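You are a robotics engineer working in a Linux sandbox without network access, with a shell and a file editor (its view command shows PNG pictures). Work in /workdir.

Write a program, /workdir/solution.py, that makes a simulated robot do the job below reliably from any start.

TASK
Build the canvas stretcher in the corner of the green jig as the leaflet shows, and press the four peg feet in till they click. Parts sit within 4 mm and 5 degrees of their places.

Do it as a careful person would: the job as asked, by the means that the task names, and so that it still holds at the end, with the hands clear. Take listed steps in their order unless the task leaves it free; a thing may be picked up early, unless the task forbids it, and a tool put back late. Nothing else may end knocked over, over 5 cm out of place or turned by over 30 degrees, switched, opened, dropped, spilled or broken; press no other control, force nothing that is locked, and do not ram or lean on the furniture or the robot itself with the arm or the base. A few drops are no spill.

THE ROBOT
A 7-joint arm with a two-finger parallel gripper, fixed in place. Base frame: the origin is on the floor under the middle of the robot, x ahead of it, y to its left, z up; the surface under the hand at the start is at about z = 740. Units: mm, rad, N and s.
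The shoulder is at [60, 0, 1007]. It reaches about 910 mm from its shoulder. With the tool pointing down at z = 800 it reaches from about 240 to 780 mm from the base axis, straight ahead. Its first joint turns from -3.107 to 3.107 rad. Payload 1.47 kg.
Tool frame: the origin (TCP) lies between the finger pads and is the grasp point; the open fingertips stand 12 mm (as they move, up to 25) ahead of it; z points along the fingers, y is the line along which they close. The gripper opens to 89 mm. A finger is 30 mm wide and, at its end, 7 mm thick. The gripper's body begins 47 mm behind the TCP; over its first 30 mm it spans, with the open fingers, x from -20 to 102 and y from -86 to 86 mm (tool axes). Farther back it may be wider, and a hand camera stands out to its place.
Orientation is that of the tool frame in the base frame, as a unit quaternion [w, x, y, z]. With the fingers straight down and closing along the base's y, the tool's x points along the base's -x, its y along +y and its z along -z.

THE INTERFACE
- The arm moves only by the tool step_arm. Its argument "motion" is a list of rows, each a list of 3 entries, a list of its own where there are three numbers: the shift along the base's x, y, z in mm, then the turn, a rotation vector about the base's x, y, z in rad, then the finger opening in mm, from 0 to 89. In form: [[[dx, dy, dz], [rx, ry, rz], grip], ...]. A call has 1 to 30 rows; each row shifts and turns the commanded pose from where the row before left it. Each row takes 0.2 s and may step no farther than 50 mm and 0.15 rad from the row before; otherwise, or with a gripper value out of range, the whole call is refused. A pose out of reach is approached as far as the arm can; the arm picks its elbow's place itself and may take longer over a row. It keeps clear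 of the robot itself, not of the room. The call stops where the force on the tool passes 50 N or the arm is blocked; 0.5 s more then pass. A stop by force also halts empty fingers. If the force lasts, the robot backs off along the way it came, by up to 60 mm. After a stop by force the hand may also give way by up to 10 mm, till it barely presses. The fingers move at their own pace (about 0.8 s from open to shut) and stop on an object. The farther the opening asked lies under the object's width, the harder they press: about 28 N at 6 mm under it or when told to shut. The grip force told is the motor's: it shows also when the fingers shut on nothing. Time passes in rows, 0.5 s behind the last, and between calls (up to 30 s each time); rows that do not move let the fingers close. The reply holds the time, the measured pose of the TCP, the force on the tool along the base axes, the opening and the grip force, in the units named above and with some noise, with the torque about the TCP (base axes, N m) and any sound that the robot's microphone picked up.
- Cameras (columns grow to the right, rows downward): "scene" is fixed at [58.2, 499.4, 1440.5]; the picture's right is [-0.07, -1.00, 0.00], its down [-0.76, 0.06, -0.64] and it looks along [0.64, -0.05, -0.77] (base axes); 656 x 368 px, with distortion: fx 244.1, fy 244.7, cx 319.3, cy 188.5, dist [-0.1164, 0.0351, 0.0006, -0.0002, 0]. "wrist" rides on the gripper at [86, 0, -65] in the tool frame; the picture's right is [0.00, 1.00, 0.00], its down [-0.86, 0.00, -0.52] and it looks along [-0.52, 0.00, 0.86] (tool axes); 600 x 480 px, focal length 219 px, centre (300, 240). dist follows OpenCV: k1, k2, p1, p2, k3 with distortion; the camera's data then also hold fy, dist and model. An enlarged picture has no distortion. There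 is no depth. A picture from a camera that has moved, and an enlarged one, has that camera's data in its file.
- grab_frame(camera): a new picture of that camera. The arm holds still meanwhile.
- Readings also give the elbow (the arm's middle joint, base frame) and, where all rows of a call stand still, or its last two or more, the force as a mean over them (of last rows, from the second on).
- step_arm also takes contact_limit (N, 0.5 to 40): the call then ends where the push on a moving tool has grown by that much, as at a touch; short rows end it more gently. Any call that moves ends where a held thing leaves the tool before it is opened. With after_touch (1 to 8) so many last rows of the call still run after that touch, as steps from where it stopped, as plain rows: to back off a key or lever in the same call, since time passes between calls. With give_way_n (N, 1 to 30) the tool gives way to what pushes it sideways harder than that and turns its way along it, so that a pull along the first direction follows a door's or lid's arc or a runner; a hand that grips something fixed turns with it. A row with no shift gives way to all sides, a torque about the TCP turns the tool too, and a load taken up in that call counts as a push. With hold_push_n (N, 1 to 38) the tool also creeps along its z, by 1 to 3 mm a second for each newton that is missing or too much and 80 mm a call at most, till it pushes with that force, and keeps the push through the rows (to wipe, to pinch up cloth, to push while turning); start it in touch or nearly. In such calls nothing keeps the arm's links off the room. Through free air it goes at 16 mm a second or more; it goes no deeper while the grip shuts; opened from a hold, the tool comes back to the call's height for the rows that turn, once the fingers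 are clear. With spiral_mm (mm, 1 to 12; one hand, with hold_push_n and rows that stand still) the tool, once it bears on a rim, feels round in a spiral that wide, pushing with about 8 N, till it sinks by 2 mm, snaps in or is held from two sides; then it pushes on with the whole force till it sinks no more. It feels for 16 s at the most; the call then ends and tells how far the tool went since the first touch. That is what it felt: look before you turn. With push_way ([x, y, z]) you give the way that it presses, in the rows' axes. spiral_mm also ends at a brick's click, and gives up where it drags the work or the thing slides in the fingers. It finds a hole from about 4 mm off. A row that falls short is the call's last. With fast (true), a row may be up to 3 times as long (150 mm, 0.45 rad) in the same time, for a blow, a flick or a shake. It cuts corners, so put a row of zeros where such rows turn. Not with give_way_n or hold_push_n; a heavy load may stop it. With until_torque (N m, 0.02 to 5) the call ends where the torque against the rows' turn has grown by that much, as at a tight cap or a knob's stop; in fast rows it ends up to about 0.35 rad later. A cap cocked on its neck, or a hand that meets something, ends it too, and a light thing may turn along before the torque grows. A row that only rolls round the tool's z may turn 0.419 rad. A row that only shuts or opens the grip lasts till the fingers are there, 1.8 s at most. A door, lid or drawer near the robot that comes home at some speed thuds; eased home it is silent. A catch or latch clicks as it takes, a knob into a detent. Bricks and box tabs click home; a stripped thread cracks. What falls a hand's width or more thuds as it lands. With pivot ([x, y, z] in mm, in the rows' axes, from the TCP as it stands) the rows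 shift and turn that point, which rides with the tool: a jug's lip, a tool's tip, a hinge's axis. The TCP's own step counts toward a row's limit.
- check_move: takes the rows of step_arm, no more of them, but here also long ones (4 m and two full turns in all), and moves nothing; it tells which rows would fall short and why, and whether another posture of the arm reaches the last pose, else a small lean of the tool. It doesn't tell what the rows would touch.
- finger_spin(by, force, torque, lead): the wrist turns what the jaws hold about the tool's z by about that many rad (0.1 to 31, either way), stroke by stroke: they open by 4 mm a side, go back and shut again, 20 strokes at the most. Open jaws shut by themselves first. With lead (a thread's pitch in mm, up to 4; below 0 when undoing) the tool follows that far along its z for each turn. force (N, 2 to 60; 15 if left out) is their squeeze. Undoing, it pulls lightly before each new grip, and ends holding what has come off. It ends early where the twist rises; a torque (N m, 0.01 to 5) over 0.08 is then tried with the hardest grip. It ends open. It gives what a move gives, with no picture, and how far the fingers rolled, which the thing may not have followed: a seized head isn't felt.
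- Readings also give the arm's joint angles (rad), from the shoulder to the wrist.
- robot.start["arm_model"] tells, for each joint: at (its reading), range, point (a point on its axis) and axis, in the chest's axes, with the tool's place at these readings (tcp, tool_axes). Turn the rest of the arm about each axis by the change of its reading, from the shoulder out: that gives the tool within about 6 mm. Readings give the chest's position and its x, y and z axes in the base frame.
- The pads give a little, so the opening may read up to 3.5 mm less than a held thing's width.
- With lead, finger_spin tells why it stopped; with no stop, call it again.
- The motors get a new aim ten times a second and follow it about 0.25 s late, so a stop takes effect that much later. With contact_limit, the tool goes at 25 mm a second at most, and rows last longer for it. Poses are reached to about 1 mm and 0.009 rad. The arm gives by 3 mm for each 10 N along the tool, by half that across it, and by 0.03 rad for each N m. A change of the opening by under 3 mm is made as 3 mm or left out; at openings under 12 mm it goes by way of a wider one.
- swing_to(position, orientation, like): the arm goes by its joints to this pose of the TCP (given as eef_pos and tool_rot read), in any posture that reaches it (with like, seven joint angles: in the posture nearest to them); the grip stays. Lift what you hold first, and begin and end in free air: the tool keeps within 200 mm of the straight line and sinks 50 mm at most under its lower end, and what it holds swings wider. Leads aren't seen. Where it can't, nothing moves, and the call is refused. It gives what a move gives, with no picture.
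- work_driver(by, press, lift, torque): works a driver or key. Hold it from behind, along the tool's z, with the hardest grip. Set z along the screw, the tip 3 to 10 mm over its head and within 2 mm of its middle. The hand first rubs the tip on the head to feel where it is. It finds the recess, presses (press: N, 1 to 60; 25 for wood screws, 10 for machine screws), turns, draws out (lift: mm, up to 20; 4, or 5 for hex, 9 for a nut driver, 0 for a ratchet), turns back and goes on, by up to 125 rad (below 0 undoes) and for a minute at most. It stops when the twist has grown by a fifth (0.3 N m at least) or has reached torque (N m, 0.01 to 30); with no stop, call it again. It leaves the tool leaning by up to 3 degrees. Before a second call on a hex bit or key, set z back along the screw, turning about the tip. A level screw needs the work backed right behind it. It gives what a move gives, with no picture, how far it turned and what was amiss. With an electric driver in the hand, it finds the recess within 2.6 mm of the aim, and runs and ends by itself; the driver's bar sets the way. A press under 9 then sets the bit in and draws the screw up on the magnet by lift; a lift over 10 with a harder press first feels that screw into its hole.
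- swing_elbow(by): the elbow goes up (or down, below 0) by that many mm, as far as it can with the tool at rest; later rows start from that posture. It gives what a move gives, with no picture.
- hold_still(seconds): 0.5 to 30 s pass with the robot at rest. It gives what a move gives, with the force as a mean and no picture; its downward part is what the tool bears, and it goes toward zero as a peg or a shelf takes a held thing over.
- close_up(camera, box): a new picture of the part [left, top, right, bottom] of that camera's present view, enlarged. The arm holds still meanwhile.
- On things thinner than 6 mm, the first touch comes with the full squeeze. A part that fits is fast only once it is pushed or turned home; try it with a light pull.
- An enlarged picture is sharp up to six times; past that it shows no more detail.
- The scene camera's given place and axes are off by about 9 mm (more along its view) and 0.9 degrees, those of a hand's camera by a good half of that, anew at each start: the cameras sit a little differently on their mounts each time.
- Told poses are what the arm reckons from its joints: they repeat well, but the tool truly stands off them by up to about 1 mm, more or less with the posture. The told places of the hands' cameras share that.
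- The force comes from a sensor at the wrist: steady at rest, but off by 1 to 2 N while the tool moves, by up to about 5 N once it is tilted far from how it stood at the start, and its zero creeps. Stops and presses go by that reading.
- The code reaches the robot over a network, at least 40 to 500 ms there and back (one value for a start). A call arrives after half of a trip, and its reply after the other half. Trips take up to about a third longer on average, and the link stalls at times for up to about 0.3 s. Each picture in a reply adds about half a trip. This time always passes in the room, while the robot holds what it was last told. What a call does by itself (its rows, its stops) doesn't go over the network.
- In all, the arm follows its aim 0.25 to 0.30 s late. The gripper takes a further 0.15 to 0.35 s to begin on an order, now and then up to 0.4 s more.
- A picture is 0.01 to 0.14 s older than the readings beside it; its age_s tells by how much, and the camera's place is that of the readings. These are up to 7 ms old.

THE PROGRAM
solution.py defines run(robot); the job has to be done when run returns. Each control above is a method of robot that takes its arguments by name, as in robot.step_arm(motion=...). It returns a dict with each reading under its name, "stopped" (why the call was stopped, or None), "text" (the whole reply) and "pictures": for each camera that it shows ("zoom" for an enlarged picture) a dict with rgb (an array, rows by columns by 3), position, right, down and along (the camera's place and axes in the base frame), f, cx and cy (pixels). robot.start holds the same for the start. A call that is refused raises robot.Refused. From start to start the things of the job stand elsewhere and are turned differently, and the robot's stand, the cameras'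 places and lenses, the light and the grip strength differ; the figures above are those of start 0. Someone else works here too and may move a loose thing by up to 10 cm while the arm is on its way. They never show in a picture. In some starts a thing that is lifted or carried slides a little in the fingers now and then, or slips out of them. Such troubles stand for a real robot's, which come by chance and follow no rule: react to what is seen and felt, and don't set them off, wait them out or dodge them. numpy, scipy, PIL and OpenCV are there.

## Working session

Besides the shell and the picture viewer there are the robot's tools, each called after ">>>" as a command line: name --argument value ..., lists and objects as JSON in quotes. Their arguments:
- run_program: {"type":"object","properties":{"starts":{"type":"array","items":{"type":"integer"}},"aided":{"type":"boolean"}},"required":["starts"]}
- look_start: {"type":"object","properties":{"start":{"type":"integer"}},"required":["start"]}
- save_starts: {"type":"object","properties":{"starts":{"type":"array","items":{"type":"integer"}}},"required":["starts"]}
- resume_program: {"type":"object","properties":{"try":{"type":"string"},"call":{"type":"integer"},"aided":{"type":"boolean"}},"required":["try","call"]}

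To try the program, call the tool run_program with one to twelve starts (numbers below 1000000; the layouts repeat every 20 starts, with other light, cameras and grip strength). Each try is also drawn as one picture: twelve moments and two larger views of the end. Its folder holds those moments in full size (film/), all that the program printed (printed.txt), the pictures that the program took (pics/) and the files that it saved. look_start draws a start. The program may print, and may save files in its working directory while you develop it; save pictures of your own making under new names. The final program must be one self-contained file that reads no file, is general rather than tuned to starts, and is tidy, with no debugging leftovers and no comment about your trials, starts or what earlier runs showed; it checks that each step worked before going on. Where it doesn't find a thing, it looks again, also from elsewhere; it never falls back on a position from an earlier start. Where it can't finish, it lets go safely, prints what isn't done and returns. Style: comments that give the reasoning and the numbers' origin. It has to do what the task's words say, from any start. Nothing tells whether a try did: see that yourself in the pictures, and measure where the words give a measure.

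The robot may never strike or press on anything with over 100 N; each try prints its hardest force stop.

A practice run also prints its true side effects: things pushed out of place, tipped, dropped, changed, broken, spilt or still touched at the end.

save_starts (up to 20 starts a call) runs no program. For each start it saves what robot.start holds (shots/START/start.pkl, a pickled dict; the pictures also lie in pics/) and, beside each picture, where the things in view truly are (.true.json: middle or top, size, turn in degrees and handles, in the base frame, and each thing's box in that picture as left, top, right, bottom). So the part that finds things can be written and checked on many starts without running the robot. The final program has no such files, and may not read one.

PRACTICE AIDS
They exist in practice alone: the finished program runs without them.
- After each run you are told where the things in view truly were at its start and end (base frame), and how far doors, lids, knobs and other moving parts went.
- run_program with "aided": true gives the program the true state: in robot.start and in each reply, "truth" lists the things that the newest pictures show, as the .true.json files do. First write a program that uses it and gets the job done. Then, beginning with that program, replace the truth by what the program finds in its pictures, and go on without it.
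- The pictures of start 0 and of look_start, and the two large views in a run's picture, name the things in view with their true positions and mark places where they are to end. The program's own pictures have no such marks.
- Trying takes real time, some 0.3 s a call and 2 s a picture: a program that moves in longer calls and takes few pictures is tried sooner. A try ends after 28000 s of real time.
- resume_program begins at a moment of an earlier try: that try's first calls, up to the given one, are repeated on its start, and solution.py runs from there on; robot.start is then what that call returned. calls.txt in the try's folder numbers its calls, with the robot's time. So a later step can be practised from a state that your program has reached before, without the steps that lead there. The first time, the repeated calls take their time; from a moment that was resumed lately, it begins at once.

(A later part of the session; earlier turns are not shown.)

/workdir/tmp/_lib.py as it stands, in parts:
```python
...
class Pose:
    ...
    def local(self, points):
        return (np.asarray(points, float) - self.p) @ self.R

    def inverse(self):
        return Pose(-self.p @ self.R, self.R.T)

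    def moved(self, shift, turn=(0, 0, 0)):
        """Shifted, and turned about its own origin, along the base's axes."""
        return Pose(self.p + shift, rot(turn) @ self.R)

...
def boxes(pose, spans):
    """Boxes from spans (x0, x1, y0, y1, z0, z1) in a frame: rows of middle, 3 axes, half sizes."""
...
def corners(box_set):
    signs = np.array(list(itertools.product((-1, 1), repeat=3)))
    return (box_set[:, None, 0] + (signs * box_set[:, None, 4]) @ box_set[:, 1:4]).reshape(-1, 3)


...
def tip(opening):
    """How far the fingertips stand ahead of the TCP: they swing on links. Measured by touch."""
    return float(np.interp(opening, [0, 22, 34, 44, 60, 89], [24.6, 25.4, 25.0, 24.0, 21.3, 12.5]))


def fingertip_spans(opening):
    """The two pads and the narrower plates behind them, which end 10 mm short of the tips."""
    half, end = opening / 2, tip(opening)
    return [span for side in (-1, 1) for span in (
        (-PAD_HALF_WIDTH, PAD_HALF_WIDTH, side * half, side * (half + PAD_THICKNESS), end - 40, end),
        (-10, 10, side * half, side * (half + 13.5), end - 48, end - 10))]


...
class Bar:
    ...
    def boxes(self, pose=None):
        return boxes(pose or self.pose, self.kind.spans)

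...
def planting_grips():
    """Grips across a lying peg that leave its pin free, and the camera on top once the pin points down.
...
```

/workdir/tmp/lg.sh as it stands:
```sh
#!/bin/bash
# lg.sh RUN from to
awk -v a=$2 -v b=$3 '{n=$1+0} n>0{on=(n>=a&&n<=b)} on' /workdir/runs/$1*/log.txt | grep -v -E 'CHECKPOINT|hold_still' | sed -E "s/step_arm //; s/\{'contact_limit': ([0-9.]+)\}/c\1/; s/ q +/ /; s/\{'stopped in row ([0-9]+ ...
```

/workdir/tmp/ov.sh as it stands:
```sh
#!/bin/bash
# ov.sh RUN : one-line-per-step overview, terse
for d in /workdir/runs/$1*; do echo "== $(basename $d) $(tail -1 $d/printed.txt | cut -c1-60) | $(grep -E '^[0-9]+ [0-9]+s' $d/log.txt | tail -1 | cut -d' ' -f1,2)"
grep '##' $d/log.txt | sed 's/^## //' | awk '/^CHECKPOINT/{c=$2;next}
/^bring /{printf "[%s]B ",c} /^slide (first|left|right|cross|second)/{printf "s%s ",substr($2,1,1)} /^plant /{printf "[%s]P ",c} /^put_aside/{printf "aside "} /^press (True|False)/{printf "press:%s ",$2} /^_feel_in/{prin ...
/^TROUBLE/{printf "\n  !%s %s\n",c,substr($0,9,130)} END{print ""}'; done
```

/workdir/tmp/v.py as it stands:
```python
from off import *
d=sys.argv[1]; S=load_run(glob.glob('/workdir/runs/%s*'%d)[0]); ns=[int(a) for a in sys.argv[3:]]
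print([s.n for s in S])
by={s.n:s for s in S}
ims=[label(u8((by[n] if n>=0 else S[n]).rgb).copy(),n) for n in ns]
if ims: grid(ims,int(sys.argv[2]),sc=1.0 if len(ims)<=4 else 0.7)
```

>>> run_program --starts '[25,26,27,28,29,30]'

```text
start 25: the program ran to its end; ended at 891 s after 636 calls; force stops 0; side effects: none; picture: runs/026_start25/film.png
truly, at the start (base frame, mm): long bar middle [406.0, 316.0, 755.0], turned 178.0 degrees; long bar middle [459.0, 189.0, 755.0], turned -176.0 degrees; cross brace middle [431.0, 251.0, 755.0], turned -176.0 degrees; short bar middle [459.0, -264.0, 755.0], turned -180.0 degrees; short bar middle [289.0, -327.0, 749.0], turned 96.0 degrees; peg foot middle [397.0, -454.0, 749.0], turned 105.0 degrees; peg foot middle [394.0, -312.0, 755.0], turned -1.0 degrees; peg foot middle [609.0, -294.0, 749.0], turned 142.0 degrees; peg foot middle [594.0, -399.0, 749.0], turned -87.0 degrees; stretcher leaflet middle [719.0, -4.0, 873.0], turned -88.0 degrees; corner jig middle [455.0, -40.0, 754.0], turned -90.0 degrees; long bar board middle [451.0, 252.0, 743.0], turned -86.0 degrees; short bar board middle [455.0, -330.0, 749.0], turned -90.0 degrees
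truly, at the end (base frame, mm): long bar middle [390.0, -38.0, 769.0], turned 90.0 degrees; long bar middle [560.0, -37.0, 769.0], turned -90.0 degrees; cross brace middle [475.0, -38.0, 769.0], turned -180.0 degrees; short bar middle [475.0, 72.0, 769.0], turned 180.0 degrees; short bar middle [475.0, -148.0, 769.0], turned -180.0 degrees; peg foot middle [390.0, -148.0, 785.0], turned -95.0 degrees; peg foot middle [560.0, 73.0, 785.0], turned 50.0 degrees; peg foot middle [560.0, -147.0, 785.0], turned -90.0 degrees; peg foot middle [390.0, 72.0, 785.0], turned 149.0 degrees; corner jig middle [455.0, -40.0, 754.0], turned -90.0 degrees; stretcher leaflet middle [719.0, -4.0, 873.0], turned -88.0 degrees; long bar board middle [451.0, 252.0, 743.0], turned -86.0 degrees; short bar board middle [457.0, -335.0, 749.0], turned -88.0 degrees
The stretcher is built and its four pegs have clicked in.
calls 636

start 26: the program ran to its end; ended at 1056 s after 597 calls; force stops 0; side effects: none; picture: runs/026_start26/film.png
truly, at the start (base frame, mm): long bar middle [163.0, 598.0, 755.0], turned -136.0 degrees; long bar middle [295.0, 522.0, 755.0], turned -141.0 degrees; cross brace middle [193.0, 538.0, 755.0], turned -136.0 degrees; short bar middle [582.0, 209.0, 755.0], turned -135.0 degrees; short bar middle [593.0, 150.0, 755.0], turned -135.0 degrees; peg foot middle [694.0, 34.0, 749.0], turned -88.0 degrees; peg foot middle [599.0, -11.0, 749.0], turned -90.0 degrees; peg foot middle [764.0, 253.0, 749.0], turned -77.0 degrees; peg foot middle [723.0, 120.0, 754.0], turned -25.0 degrees; short bar board middle [626.0, 159.0, 749.0], turned -45.0 degrees
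truly, at the end (base frame, mm): long bar middle [372.0, 321.0, 769.0], turned 135.0 degrees; long bar middle [492.0, 441.0, 769.0], turned -45.0 degrees; cross brace middle [432.0, 381.0, 769.0], turned 45.0 degrees; short bar middle [354.0, 459.0, 769.0], turned -135.0 degrees; short bar middle [510.0, 304.0, 769.0], turned -135.0 degrees; peg foot middle [449.0, 243.0, 785.0], turned -44.0 degrees; peg foot middle [294.0, 399.0, 785.0], turned 73.0 degrees; peg foot middle [414.0, 519.0, 785.0], turned 155.0 degrees; peg foot middle [570.0, 363.0, 785.0], turned -139.0 degrees; corner jig middle [421.0, 364.0, 754.0], turned -45.0 degrees; stretcher leaflet middle [633.0, 585.0, 873.0], turned -41.0 degrees; short bar board middle [626.0, 159.0, 749.0], turned -45.0 degrees; long bar board middle [207.0, 551.0, 743.0], turned -46.0 degrees
truly, parts that move: brown carton right bottom flap turns from 90 (shut) to 0 (open) degrees: -0 at the start, -0 to -0 on the way, -0 at the end; brown carton back bottom flap turns from 90 (shut) to 0 (open) degrees: 0 at the start, 0 to 0 on the way, 0 at the end; brown carton front bottom flap turns from 90 (shut) to 0 (open) degrees: 0 at the start, 0 to 0 on the way, 0 at the end; brown carton left bottom flap turns from 90 (shut) to 0 (open) degrees: 0 at the start, 0 to 0 on the way, 0 at the end
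Looking again: the fingers met something beside the cross brace.
The stretcher is built and its four pegs have clicked in.
calls 597

start 27: the program ran to its end; ended at 859 s after 596 calls; force stops 0; side effects: none; picture: runs/026_start27/film.png
truly, at the start (base frame, mm): long bar middle [447.0, 273.0, 755.0], turned -176.0 degrees; long bar middle [461.0, 146.0, 755.0], turned -176.0 degrees; cross brace middle [388.0, 206.0, 755.0], turned 4.0 degrees; short bar middle [459.0, -314.0, 755.0], turned -180.0 degrees; short bar middle [452.0, -380.0, 755.0], turned -180.0 degrees; peg foot middle [304.0, -443.0, 749.0], turned -17.0 degrees; peg foot middle [327.0, -319.0, 751.0], turned 168.0 degrees; peg foot middle [618.0, -391.0, 749.0], turned -56.0 degrees; peg foot middle [427.0, -517.0, 749.0], turned 49.0 degrees; long bar board middle [452.0, 209.0, 743.0], turned -86.0 degrees; corner jig middle [455.0, -90.0, 754.0], turned -90.0 degrees
truly, at the end (base frame, mm): long bar middle [390.0, -87.0, 769.0], turned 90.0 degrees; long bar middle [560.0, -86.0, 769.0], turned -90.0 degrees; cross brace middle [475.0, -86.0, 769.0], turned 0.0 degrees; short bar middle [475.0, 24.0, 769.0], turned 0.0 degrees; short bar middle [475.0, -197.0, 769.0], turned 0.0 degrees; peg foot middle [390.0, 23.0, 785.0], turned -126.0 degrees; peg foot middle [560.0, 24.0, 785.0], turned 98.0 degrees; peg foot middle [560.0, -196.0, 785.0], turned -91.0 degrees; peg foot middle [390.0, -197.0, 785.0], turned -66.0 degrees; corner jig middle [455.0, -90.0, 754.0], turned -90.0 degrees; stretcher leaflet middle [758.0, -98.0, 873.0], turned -90.0 degrees; short bar board middle [456.0, -385.0, 749.0], turned -88.0 degrees; long bar board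 middle [452.0, 209.0, 743.0], turned -86.0 degrees
Looking again: the fingers did not close on the short bar.
The stretcher is built and its four pegs have clicked in.
calls 596

start 28: the program ran to its end; ended at 1114 s after 651 calls; force stops 0; side effects: none; picture: runs/026_start28/film.png
truly, at the start (base frame, mm): long bar middle [86.0, 591.0, 753.0], turned 48.0 degrees; long bar middle [295.0, 534.0, 755.0], turned 34.0 degrees; cross brace middle [202.0, 555.0, 755.0], turned -135.0 degrees; short bar middle [582.0, 209.0, 755.0], turned -135.0 degrees; short bar middle [624.0, 157.0, 755.0], turned -135.0 degrees; peg foot middle [691.0, 78.0, 751.0], turned -109.0 degrees; peg foot middle [533.0, 16.0, 749.0], turned -168.0 degrees; peg foot middle [807.0, 197.0, 749.0], turned -13.0 degrees; peg foot middle [756.0, 262.0, 749.0], turned 32.0 degrees; long bar board middle [216.0, 569.0, 743.0], turned -45.0 degrees; corner jig middle [421.0, 364.0, 754.0], turned -45.0 degrees
truly, at the end (base frame, mm): long bar middle [372.0, 321.0, 769.0], turned 135.0 degrees; long bar middle [492.0, 441.0, 769.0], turned -45.0 degrees; cross brace middle [432.0, 381.0, 769.0], turned -135.0 degrees; short bar middle [355.0, 459.0, 769.0], turned -135.0 degrees; short bar middle [511.0, 303.0, 769.0], turned -135.0 degrees; peg foot middle [295.0, 399.0, 785.0], turned 88.0 degrees; peg foot middle [570.0, 363.0, 785.0], turned 134.0 degrees; peg foot middle [450.0, 243.0, 785.0], turned 99.0 degrees; peg foot middle [414.0, 519.0, 785.0], turned -95.0 degrees; corner jig middle [421.0, 364.0, 754.0], turned -45.0 degrees; stretcher leaflet middle [569.0, 644.0, 873.0], turned -49.0 degrees; long bar board middle [216.0, 569.0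, 743.0], turned -45.0 degrees; short bar board middle [626.0, 159.0, 749.0], turned -45.0 degrees
Looking again: stopped in row 12: the held thing left the tool; the commanded pose is now the measured one.
Looking again: row 2 (row 2: the arm is stretched; short by 4.0 mm and 0.105 rad).
Looking again: row 3 (row 3: the arm is stretched; short by 15.0 mm and 0.0 rad).
Looking again: no way to carry the peg foot.
The stretcher is built and its four pegs have clicked in.
calls 648

start 29: the program ran to its end; ended at 909 s after 607 calls; force stops 0; side effects: none; picture: runs/026_start29/film.png
truly, at the start (base frame, mm): long bar middle [367.0, 451.0, 753.0], turned 106.0 degrees; long bar middle [409.0, 236.0, 755.0], turned -180.0 degrees; cross brace middle [385.0, 300.0, 755.0], turned -180.0 degrees; short bar middle [409.0, -214.0, 755.0], turned -180.0 degrees; short bar middle [402.0, -280.0, 755.0], turned -180.0 degrees; peg foot middle [258.0, -252.0, 749.0], turned -119.0 degrees; peg foot middle [400.0, -415.0, 749.0], turned 67.0 degrees; peg foot middle [566.0, -282.0, 749.0], turned -129.0 degrees; peg foot middle [566.0, -364.0, 749.0], turned 105.0 degrees; corner jig middle [405.0, 10.0, 754.0], turned -90.0 degrees; stretcher leaflet middle [716.0, 3.0, 873.0], turned -82.0 degrees; short bar board middle [405.0, -280.0, 749.0], turned -90.0 degrees; long bar board middle [405.0, 300.0, 743.0], turned -90.0 degrees
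truly, at the end (base frame, mm): long bar middle [339.0, 13.0, 769.0], turned 90.0 degrees; long bar middle [509.0, 13.0, 769.0], turned -90.0 degrees; cross brace middle [424.0, 13.0, 769.0], turned 0.0 degrees; short bar middle [425.0, 123.0, 769.0], turned -180.0 degrees; short bar middle [424.0, -97.0, 769.0], turned 0.0 degrees; peg foot middle [509.0, 123.0, 785.0], turned 113.0 degrees; peg foot middle [338.0, -97.0, 785.0], turned -96.0 degrees; peg foot middle [508.0, -97.0, 785.0], turned -98.0 degrees; peg foot middle [339.0, 123.0, 785.0], turned -25.0 degrees; corner jig middle [405.0, 10.0, 754.0], turned -90.0 degrees; long bar board middle [405.0, 300.0, 743.0], turned -90.0 degrees; short bar board middle [405.0, -280.0, 749.0], turned -90.0 degrees; stretcher leaflet middle [716.0, 3.0, 873.0], turned -82.0 degrees
Looking again: the short bar is not where it was.
The stretcher is built and its four pegs have clicked in.
calls 601

start 30: the program ran to its end; ended at 1208 s after 758 calls; force stops 0; side effects: none; picture: runs/026_start30/film.png
truly, at the start (base frame, mm): long bar middle [199.0, 647.0, 755.0], turned -133.0 degrees; long bar middle [295.0, 563.0, 755.0], turned -133.0 degrees; cross brace middle [232.0, 588.0, 755.0], turned -133.0 degrees; short bar middle [617.0, 244.0, 755.0], turned -135.0 degrees; short bar middle [659.0, 192.0, 755.0], turned -135.0 degrees; peg foot middle [566.0, 56.0, 749.0], turned 57.0 degrees; peg foot middle [752.0, 89.0, 749.0], turned -23.0 degrees; peg foot middle [778.0, 177.0, 754.0], turned -24.0 degrees; peg foot middle [810.0, 263.0, 749.0], turned -67.0 degrees; long bar board middle [246.0, 603.0, 743.0], turned -43.0 degrees; corner jig middle [456.0, 400.0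, 754.0], turned -45.0 degrees
truly, at the end (base frame, mm): long bar middle [408.0, 356.0, 769.0], turned 135.0 degrees; long bar middle [528.0, 476.0, 769.0], turned -45.0 degrees; cross brace middle [468.0, 416.0, 769.0], turned -135.0 degrees; short bar middle [390.0, 494.0, 769.0], turned -135.0 degrees; short bar middle [546.0, 338.0, 769.0], turned -135.0 degrees; peg foot middle [450.0, 554.0, 785.0], turned 148.0 degrees; peg foot middle [485.0, 278.0, 785.0], turned 4.0 degrees; peg foot middle [330.0, 434.0, 785.0], turned 149.0 degrees; peg foot middle [605.0, 399.0, 785.0], turned 121.0 degrees; corner jig middle [456.0, 400.0, 754.0], turned -45.0 degrees; short bar board middle [662.0, 193.0, 749.0], turned -45.0 degrees; stretcher leaflet middle [593.0, 694.0, 873.0], turned -51.0 degrees; long bar board middle [246.0, 603.0, 743.0], turned -43.0 degrees
truly, parts that move: brown carton back bottom flap turns from 90 (shut) to 0 (open) degrees: 0 at the start, 0 to 0 on the way, 0 at the end; brown carton back wall turns from 90 (shut) to 0 (open) degrees: 178 at the start, 178 to 178 on the way, 178 at the end; brown carton front bottom flap turns from 90 (shut) to 0 (open) degrees: 0 at the start, 0 to 0 on the way, 0 at the end
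Looking again: stopped in row 15: the held thing left the tool; the commanded pose is now the measured one.
Looking again: the fingers did not close on the peg foot.
The stretcher is built and its four pegs have clicked in.
calls 757
```

```bash
cd /workdir; cp -r parts tmp/parts_026; tmp/ov.sh 026; grep -h '_feel_in' runs/026*/log.txt | sed 's/## _feel_in //' | awk '{printf "%s; ", $0} NR%4==0{print ""}' | sed 's/  */ /g'
```

```text
== 026_start25 calls 636 | 636 891s
[53]B sf [102]B sl sl sl [174]B sr sr sr [246]B sc sc sc [319]B ss sl sl ss [424]P in:True press:True [469]P in:True press:True [516]P aside [540]P in:True press:True [587]P in:True press:True 
== 026_start26 calls 597 | 597 1056s
[53]B sf [102]B sl sl [160]B sr sr sr [233]B 
  !233 in pick_up the fingers met something beside the cross brace
[270]B sc sc [330]B ss [374]P aside [399]P in:True press:True [441]P aside [466]P in:True press:True [511]P in:True press:True [555]P in:True press:True 
== 026_start27 calls 596 | 596 859s
[55]B sf [99]B sl sl [157]B 
  !157 in pick_up the fingers did not close on the short bar
[193]B sr sr sr [267]B sc sc [325]B ss ss [383]P in:True press:True [428]P aside [451]P in:True press:True [506]P in:True press:True [548]P in:True press:True 
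== 026_start28 calls 648 | 648 1114s
[53]B sf [97]B sl sl sl [169]B sr sr [227]B sc sc [286]B ss [332]P aside 
  !332 in carry stopped in row 12: the held thing left the tool; the commanded pose is now the measured one
[372]P in:True press:True [417]P in:True press:True [464]P in:True press:True [512]P aside 
  !512 in pick_up row 2 (row 2: the arm is stretched; short by 4.0 mm and 0.105 rad)
[544]P aside [568]P 
  !568 in carry no way to carry the peg foot

  !568 in carry no way to carry the peg foot

  !568 in carry no way to carry the peg foot

  !568 in carry no way to carry the peg foot

  !568 in carry no way to carry the peg foot

  !568 in carry no way to carry the peg foot

  !568 in carry no way to carry the peg foot

  !568 in carry no way to carry the peg foot

  !568 in carry no way to carry the peg foot

  !568 in carry no way to carry the peg foot

  !568 in carry no way to carry the peg foot

  !568 in carry no way to carry the peg foot

  !568 in carry no way to carry the peg foot

  !568 in carry no way to carry the peg foot

  !568 in carry no way to carry the peg foot

  !568 in carry no way to carry the peg foot

  !568 in carry no way to carry the peg foot

  !568 in carry no way to carry the peg foot

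  !568 in carry no way to carry the peg foot

  !568 in carry no way to carry the peg foot

  !568 in carry no way to carry the peg foot

  !568 in carry no way to carry the peg foot

  !568 in carry no way to carry the peg foot

  !568 in carry no way to carry the peg foot

  !568 in carry no way to carry the peg foot
[606]P in:True press:True 
== 026_start29 calls 601 | 601 909s
[58]B sf sf [119]B 
  !119 in pick_up the short bar is not where it was
[149]B sl sl [206]B sr sr sr [278]B sc sc sc [352]B ss [406]P in:True press:True [450]P in:True press:True [502]P in:True press:True [552]P in:True press:True 
== 026_start30 calls 757 | 757 1208s
[58]B sf [103]B sl sl sl [176]B sr sr sr [247]B sc sc [306]B ss [349]P 
  !349 in carry stopped in row 15: the held thing left the tool; the commanded pose is now the measured one
[389]P in:True press:True [436]P aside [460]P in:True press:True [504]P aside [530]P in:True press:True [574]P aside [597]P aside [620]P aside [643]P aside 
  !643 in pick_up the fingers did not close on the peg foot
sr sr [710]P in:True press:True 
True [-0.1 0.7 -5.3] n446 pads 0.1 ; True [ 0.2 0.2 -7.1] n492 pads 0.5 ; True [-0.5 -0.1 -4.7] n566 pads 1.7 ; True [-0. 0.4 -6.6] n612 pads 4.4 ; 
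True [ 0.4 -0.1 -6.1] n422 pads 0.1 ; True [-0.1 0.4 -7. ] n489 pads 0.5 ; True [-0.1 -0.6 -7.4] n535 pads 0.0 ; True [ 0. -0.1 -6.4] n578 pads 0.3 ; 
True [ 0.1 -0.8 -8.6] n406 pads 0.1 ; True [-0.7 0. -6.6] n485 pads -0.2 ; True [-0.2 0.1 -3.2] n531 pads 1.3 ; True [ 0.1 0.2 -4.9] n575 pads 0.9 ; 
True [ 0.2 0. -5.8] n396 pads -0.3 ; True [-0.1 -0.5 -8.4] n441 pads -0.2 ; True [ 0. -0.1 -5.6] n489 pads -0.3 ; True [-0.2 0.4 -5.3] n628 pads -0.2 ; 
True [ 0.3 -0.3 -7.5] n431 pads 0.7 ; True [-1.1 -1.7 -6.1] n478 pads 0.7 ; True [-1. -0.4 -6.8] n526 pads 0.3 ; True [-0.2 0.5 -5.6] n577 pads 1.4 ; 
True [ 0.2 -0.1 -8.4] n415 pads 1.2 ; True [-0.5 -0.4 -6.1] n484 pads -0.0 ; True [ 0.5 -0.3 -4.6] n555 pads -0.2 ; True [-0.7 -0.1 -6.3] n737 pads 4.2 ; 
```

```bash
cd /workdir && cat > tmp/seg.sh <<'E'
#!/bin/bash
# seg.sh RUN from to : the ## lines between two calls
awk -v a=$2 -v b=$3 '{n=$1+0} n>0{on=(n>=a&&n<=b); last=n} on && /^##/ && !/CHECKPOINT|## carry|## set_down|mortise/{print last, $0}' /workdir/runs/$1*/log.txt | sed 's/## //' | uniq -f1 | cut -c1-${4:-200}
E
chmod +x tmp/seg.sh; tmp/seg.sh 026_start30 574 715 260; echo; tmp/seg.sh 026_start28 512 628 260; tmp/lg.sh 026_start28 520 528 200 | grep -v '##';  tmp/lg.sh 026_start28 578 590 200 | grep -v '##'
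```

```text
574 plant near right peg
580 inspect peg f[433.4, -9.1, -10.3]/-158 
580 put_aside peg foot
580 pick_up peg f[433.4, -9.1, -10.3]/-158 w19/41 cost 0.0 hold [ 1.  0. 18.] lean 0
597 plant near right peg
603 inspect peg f[305.3, -1.5, -4.4]/-90 
603 put_aside peg foot
603 pick_up peg f[305.3, -1.5, -4.4]/-90 w19/29 cost 0.6 hold [ 0.  0. 18.] lean 0
620 plant near right peg
626 inspect peg f[306.0, -1.0, -4.9]/-90 
626 put_aside peg foot
626 pick_up peg f[306.0, -1.0, -4.9]/-90 w19/29 cost 0.6 hold [ 0.  0. 18.] lean 0
643 plant near right peg
649 inspect peg f[305.4, 0.5, -4.3]/-89 
649 put_aside peg foot
649 pick_up peg f[305.4, 0.5, -4.3]/-89 w19/29 cost 0.6 hold [ 0.  0. 18.] lean 0
659 TROUBLE in pick_up the fingers did not close on the peg foot
676 survey peg f[288.9, -68.6, -4.1]/-102 
678 check_frame *0.1,0.1,-1.3,-0.4 | *0.1,0.8,-0.7,-0.7 | 0.7,1.6,0.3,0.3 | *0.2,1.0,0.2,0.2 | *0.9,0.9,-0.3,0.5  jig [456.8 399.1] -45.00 
679 slide right short bar
694 check_frame *0.2,0.2,-0.5,-0.4 | *-0.1,-0.1,-0.8,-0.8 | 1.1,-0.2,0.7,0.7 | *0.1,0.2,-0.3,-0.3 | *-0.1,-0.1,-0.4,-0.5  jig [457.2 400. ] -44.96 
694 slide bias -0.52 -0.06 
695 slide right short bar
709 check_frame *0.2,0.2,-0.4,-0.3 | *-0.1,-0.0,-0.8,-0.8 | *0.4,0.9,1.2,1.2 | *0.0,0.2,-0.3,-0.3 | *-0.1,-0.1,-0.4,-0.5  jig [457.2 399.6] -44.94 
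709 slide bias -0.66 -0.02 
710 plant near right peg

512 plant near right peg
518 inspect peg f[396.1, 158.0, -10.6]/-148 
518 put_aside peg foot
518 pick_up peg f[396.1, 158.0, -10.6]/-148 w19/41 cost 1.6 hold [17.  0. 19.] lean 15
523 TROUBLE in pick_up row 2 (row 2: the arm is stretched; short by 4.0 mm and 0.105 rad)
541 survey peg f[396.9, 158.2, -10.3]/-148 
543 check_frame *0.1,0.1,-1.1,-0.4 | *0.1,0.5,-0.3,-0.3 | *0.5,1.2,0.4,0.4 | *0.1,1.0,0.5,0.5 | *1.4,1.4,0.2,0.5  jig [420.7 364.2] -45.00 
544 plant near right peg
550 inspect peg f[396.2, 157.8, -11.1]/-148 
550 put_aside peg foot
550 pick_up peg f[396.2, 157.8, -11.1]/-148 w19/41 cost 1.6 hold [17. -0. 19.] lean 15
568 plant near right peg
574 inspect peg f[39.6, 31.6, 9.6]/91 
574 pick_up peg f[39.6, 31.6, 9.6]/91 w19/27 cost 0.9 hold [-8.  0. 21.] lean 28
583 TROUBLE in carry no way to carry the peg foot
603 survey peg f[40.1, 31.2, 8.7]/92 
605 check_frame *0.1,0.1,-1.1,-0.4 | *0.1,0.6,-0.3,-0.3 | *0.5,1.2,0.4,0.4 | *0.1,1.0,0.5,0.5 | *1.5,1.5,0.2,0.5  jig [420.6 363.9] -45.02 
606 plant near right peg
612 inspect peg f[39.8, 31.6, 9.5]/92 
612 pick_up peg f[39.8, 31.6, 9.5]/92 w19/27 cost 0.7 hold [-6.  0. 21.] lean 23
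625 _aim_peg in hand [ 3.6  0.9 19.8] [-0.92  0.01  0.39] hole off [-0.2  0.8  0. ] 
628 _feel_in True [-0.2  0.4 -5.3] n628 pads -0.2 
521 n3 d[ 71.5 58. -21.7] w0.09 g41 -> [797.2, 198.3, 815.9] F [0.0, -0.3, -0.4] w 40.6 
522 close_up 'box': [249, 216, 349, 296]}
523 n5 d[ 2.8 -1. -10.2] w0.22 g41 -> [795.9, 197.5, 811.7] F [0.1, -0.8, -0.3] w 40.6 {'out of reach, approached as far as the arm can': 'row 2 (row 2: the arm is stretched; short by 4.0 mm and 0.105
524 n1 d[0. 0. 0.] g41 -> [796.0, 197.6, 812.2] F [0.3, -0.6, -0.2] w 40.6 
525 n3 d[ 0. 0. 45.] g41 -> [794.3, 197.0, 842.2] F [0.5, -0.5, 0.0] w 40.6 {'out of reach, approached as far as the arm can': 'row 3 (row 3: the arm is stretched; short by 15.0 mm and 0.0 rad)'} 
526 n1 d[0. 0. 0.] g41 -> [794.3, 197.0, 842.3] F [0.7, -0.6, 0.1] w 40.6 
527 n1 d[0. 0. 0.] g89 -> [794.3, 197.0, 842.3] F [0.4, -0.7, 0.1] w 89.0 
528 n2 d[-18.5 -5. 48. ] g89 -> [775.7, 192.6, 889.9] F [0.5, -1.0, 0.4] w 89.0 
578 close_up 'box': [249, 184, 349, 264]}
579 n4 d[ 1.7 2.6 -13.1] w0.01 g27 -> [466.3, 355.0, 822.6] F [-0.5, -1.7, 0.5] w 26.2 
580 n4 d[ 0.4 -0.1 -3. ] g27 -> [467.0, 354.7, 819.6] F [-0.9, -1.5, 0.4] w 26.2 
581 n10 d[ 0. 0. -28.] g27 c4.0 -> [467.5, 354.8, 791.2] F [-0.7, -1.2, 0.3] w 26.2 
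582 n12 d[ 0. 0. -7.1] g27 c2.5 -> [467.1, 354.6, 789.3] F [-0.7, -1.4, 0.3] w 26.2 r7 TOUCH
583 n1 d[0. 0. 0.] g0 -> [467.2, 354.7, 789.5] F [-0.8, -1.1, 0.6] w 18.9 
584 n1 d[0. 0. 0.] g0 -> [467.2, 354.7, 789.5] F [-0.7, -1.1, 0.7] w 18.9 
585 n17 d[ 0. 0. -49.1] g0 c3.0 -> [467.0, 354.4, 789.5] F [-1.1, -1.6, 1.2] w 18.9 r2 TOUCH
586 n1 d[0. 0. 0.] g33 -> [467.2, 354.5, 789.5] F [-0.8, -1.2, 0.3] w 32.3 
587 n3 d[ 0. 0. 45.] g33 -> [467.0, 354.3, 834.4] F [-0.9, -1.2, 0.5] w 32.3 
588 n3 d[ 0. 0. 45.] g33 -> [467.2, 354.6, 879.5] F [-0.5, -1.4, 0.6] w 32.3 
589 n1 d[0. 0. 0.] g89 -> [467.2, 354.8, 879.4] F [-0.5, -1.1, 0.5] w 89.0 
590 swing_to -> [625.9, 265.0, 979.5] F [1.9, -0.3, -0.1] w 89.0 [ 0.7 0.7 -0. 1.1 -0.5 1.5 1.9] 
```

```bash
cd /workdir && cat > tmp/forces.py <<'E'
import re,sys,glob,numpy as np
for d in sorted(glob.glob('/workdir/runs/%s*'%sys.argv[1])):
    ctx=''; prev=None; out=[]
    for l in open(d+'/log.txt'):
        if l.startswith('## ') and not re.match(r'## (CHECK|mortise|check_frame|inspect|survey|measure)',l): ctx=' '.join(l.split()[1:3])
        m=re.match(r'(\d+) \d+s (\w+).*F (\[.*?\]) w',l)
        if m:
            F=np.array(eval(m.group(3)))
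            if prev is not None and not ctx.startswith(('press','_aim','_feel')) and np.linalg.norm(F-prev)>float(sys.argv[2]): out.append('%s %s %s'%(m.group(1),ctx,(F-prev).round(1).tolist()))
            prev=F
    print(d[-7:],'; '.join(out))
E
python3 tmp/forces.py 026 3.5; ./py tmp/v.py 026_start28 3 522 >/dev/null; tmp/seg.sh 026_start25 0 636 | grep -E 'pick_up|survey' | cut -c1-330
```

```text
start25 558 carry [1.4, 0.0, -3.4]
start26 417 carry [-2.9, -0.8, -2.5]
start27 
start28 435 carry [2.1, 0.4, -3.1]
start29 570 carry [3.3, 0.7, -2.2]
start30 407 carry [0.3, 0.9, -3.4]; 614 carry [0.1, 0.3, -4.1]; 728 carry [-0.2, -3.9, -3.3]
50 survey peg f[363.9, 139.6, -9.2]/-177 peg f[250.5, 149.5, -10.2]/51 peg f[271.6, -55.4, -4.5]/-91 peg f[408.1, -58.9, -9.0]/14 short[223.9, 4.7, -3.7]/90 short[286.4, -164.8, -10.6]/6 long [-228.2,
57 pick_up long [-228.7, 4.0, -4.9]/94 w34/58 cost 0.0 hold [ 0.  0. 20.] lean 0
107 pick_up short[223.7, 3.8, -4.7]/90 w34/58 cost 0.0 hold [ 0.  0. 20.] lean 0
179 pick_up short[287.0, -164.7, -11.1]/6 w34/58 cost 0.0 hold [ 0.  0. 20.] lean 0
251 pick_up cross[-290.8, -23.6, -5.0]/94 w24/48 cost 0.0 hold [ 0.  0. 20.] lean 0
323 pick_up long [-354.9, -49.3, -5.0]/88 w34/58 cost 0.0 hold [ 0.  0. 20.] lean 0
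430 pick_up peg f[271.8, -54.7, -4.4]/-91 w19/41 cost 0.0 hold [-6.  0. 21.] lean 23
475 pick_up peg f[250.4, 149.2, -10.0]/52 w19/41 cost 0.0 hold [-6.  0. 21.] lean 24
522 pick_up peg f[363.3, 139.9, -11.1]/-178 w38/60 cost 0.9 hold [ 6.  0. 17.] lean 0
547 pick_up peg f[289.1, 52.5, -4.5]/-179 w19/41 cost 0.0 hold [-6.  0. 21.] lean 24
593 pick_up peg f[408.5, -59.1, -10.5]/15 w19/41 cost 0.0 hold [-6.  0. 21.] lean 24
```

View /workdir/tmp/a.png

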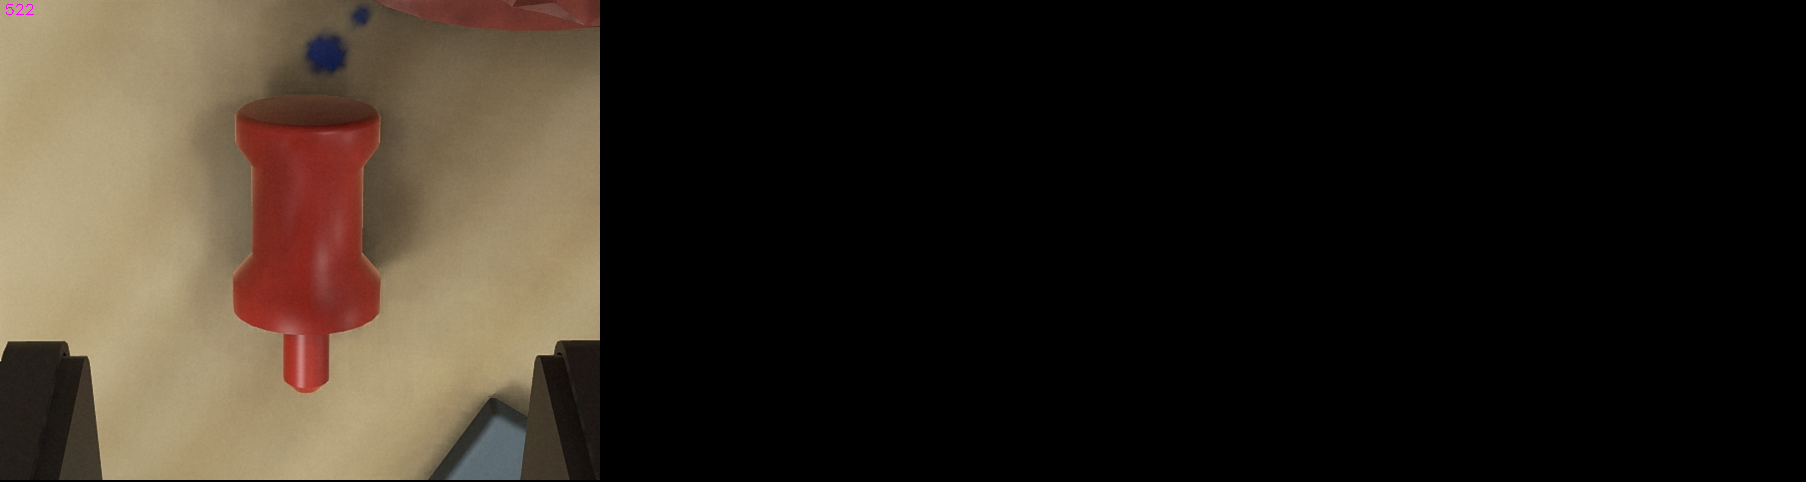

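```bash
cd /workdir && ./py - <<'E'
from off import *
for g in planting_grips()[::3]:
    low=corners(boxes(g.hold,fingertip_spans(19)))[:,2].min()+9.5
    print('lean %.0f'%np.degrees(np.arccos(-g.hold.z[2])),'clearance',round(low,1),'in hand',g.hold.inverse().p.round(1))
    for c in (0,1,2):
        h=g.hold.moved((c-low)*Z)
        print('   c',c,[ (round(p[0],1), round(tip(19)-p[2],1)) for p in h.local([[-12.9,0,0],[-9.6,0,0],[9,0,0],[13.5,0,0]])], h.inverse().p.round(1))
E
grep -h _aim_peg runs/02[46]*/log.txt | sed -E 's/.*in hand \[ *([^]]*)\].*/\1/' | awk '{printf "(%s,%s) ",$1,$3}'
```

```text
lean 22 clearance 1.5 in hand [ 1.9  0.  22. ]
   c 0 [(np.float64(13.3), np.float64(9.6)), (np.float64(10.2), np.float64(8.3)), (np.float64(-7.0), np.float64(1.4)), (np.float64(-11.2), np.float64(-0.3))] [ 1.3  0.  20.6]
   c 1 [(np.float64(13.7), np.float64(8.6)), (np.float64(10.6), np.float64(7.4)), (np.float64(-6.6), np.float64(0.4)), (np.float64(-10.8), np.float64(-1.3))] [ 1.7  0.  21.5]
   c 2 [(np.float64(14.0), np.float64(7.7)), (np.float64(11.0), np.float64(6.5)), (np.float64(-6.3), np.float64(-0.5)), (np.float64(-10.4), np.float64(-2.2))] [ 2.1  0.  22.4]
lean 26 clearance 1.5 in hand [ 2.1  0.  22.7]
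   c 0 [(np.float64(13.0), np.float64(9.6)), (np.float64(10.0), np.float64(8.2)), (np.float64(-6.7), np.float64(-0.0)), (np.float64(-10.7), np.float64(-2.0))] [ 1.4  0.  21.3]
   c 1 [(np.float64(13.4), np.float64(8.7)), (np.float64(10.5), np.float64(7.3)), (np.float64(-6.2), np.float64(-0.9)), (np.float64(-10.3), np.float64(-2.9))] [ 1.9  0.  22.2]
   c 2 [(np.float64(13.9), np.float64(7.8)), (np.float64(10.9), np.float64(6.4)), (np.float64(-5.8), np.float64(-1.8)), (np.float64(-9.8), np.float64(-3.8))] [ 2.3  0.  23.1]
lean 18 clearance 1.5 in hand [ 1.8  0.  21.2]
   c 0 [(np.float64(13.6), np.float64(9.5)), (np.float64(10.5), np.float64(8.5)), (np.float64(-7.2), np.float64(2.8)), (np.float64(-11.5), np.float64(1.4))] [ 1.3  0.  19.7]
   c 1 [(np.float64(13.9), np.float64(8.6)), (np.float64(10.8), np.float64(7.6)), (np.float64(-6.9), np.float64(1.8)), (np.float64(-11.2), np.float64(0.4))] [ 1.7  0.  20.7]
   c 2 [(np.float64(14.2), np.float64(7.6)), (np.float64(11.1), np.float64(6.6)), (np.float64(-6.6), np.float64(0.9)), (np.float64(-10.9), np.float64(-0.5))] [ 2.   0.  21.6]
lean 31 clearance 1.5 in hand [ 2.4  0.  23.5]
   c 0 [(np.float64(12.7), np.float64(9.7)), (np.float64(9.9), np.float64(8.0)), (np.float64(-6.1), np.float64(-1.6)), (np.float64(-9.9), np.float64(-3.9))] [ 1.7  0.  22.2]
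   c 1 [(np.float64(13.2), np.float64(8.9)), (np.float64(10.4), np.float64(7.2)), (np.float64(-5.5), np.float64(-2.4)), (np.float64(-9.4), np.float64(-4.7))] [ 2.2  0.  23.1]
   c 2 [(np.float64(13.7), np.float64(8.0)), (np.float64(10.9), np.float64(6.3)), (np.float64(-5.0), np.float64(-3.3)), (np.float64(-8.9), np.float64(-5.6))] [ 2.7  0.  23.9]
(2.4,18.1) (2.5,20.) (3.1,20.3) (2.3,21.1) (2.3,19.6) (2.7,20.1) (2.2,21.2) (0.5,23.2) (1.5,22.) (2.,20.3) (-0.7,23.5) (0.3,21.) (3.1,19.8) (1.4,20.5) (1.9,19.2) (-0.6,27.1) (2.5,20.5) (1.8,21.6) (1.,20.1) (2.1,20.4) (-0.,21.2) (2.6,20.8) (4.5,20.8) (3.1,21.2) (3.1,19.9) (1.4,22.) (3.,18.5) (3.6,19.8) (1.2,21.9) (1.7,19.9) (1.6,19.9) (1.6,19.9) (0.6,23.8) (3.4,21.5) (4.4,20.3) (-1.3,23.) 
```

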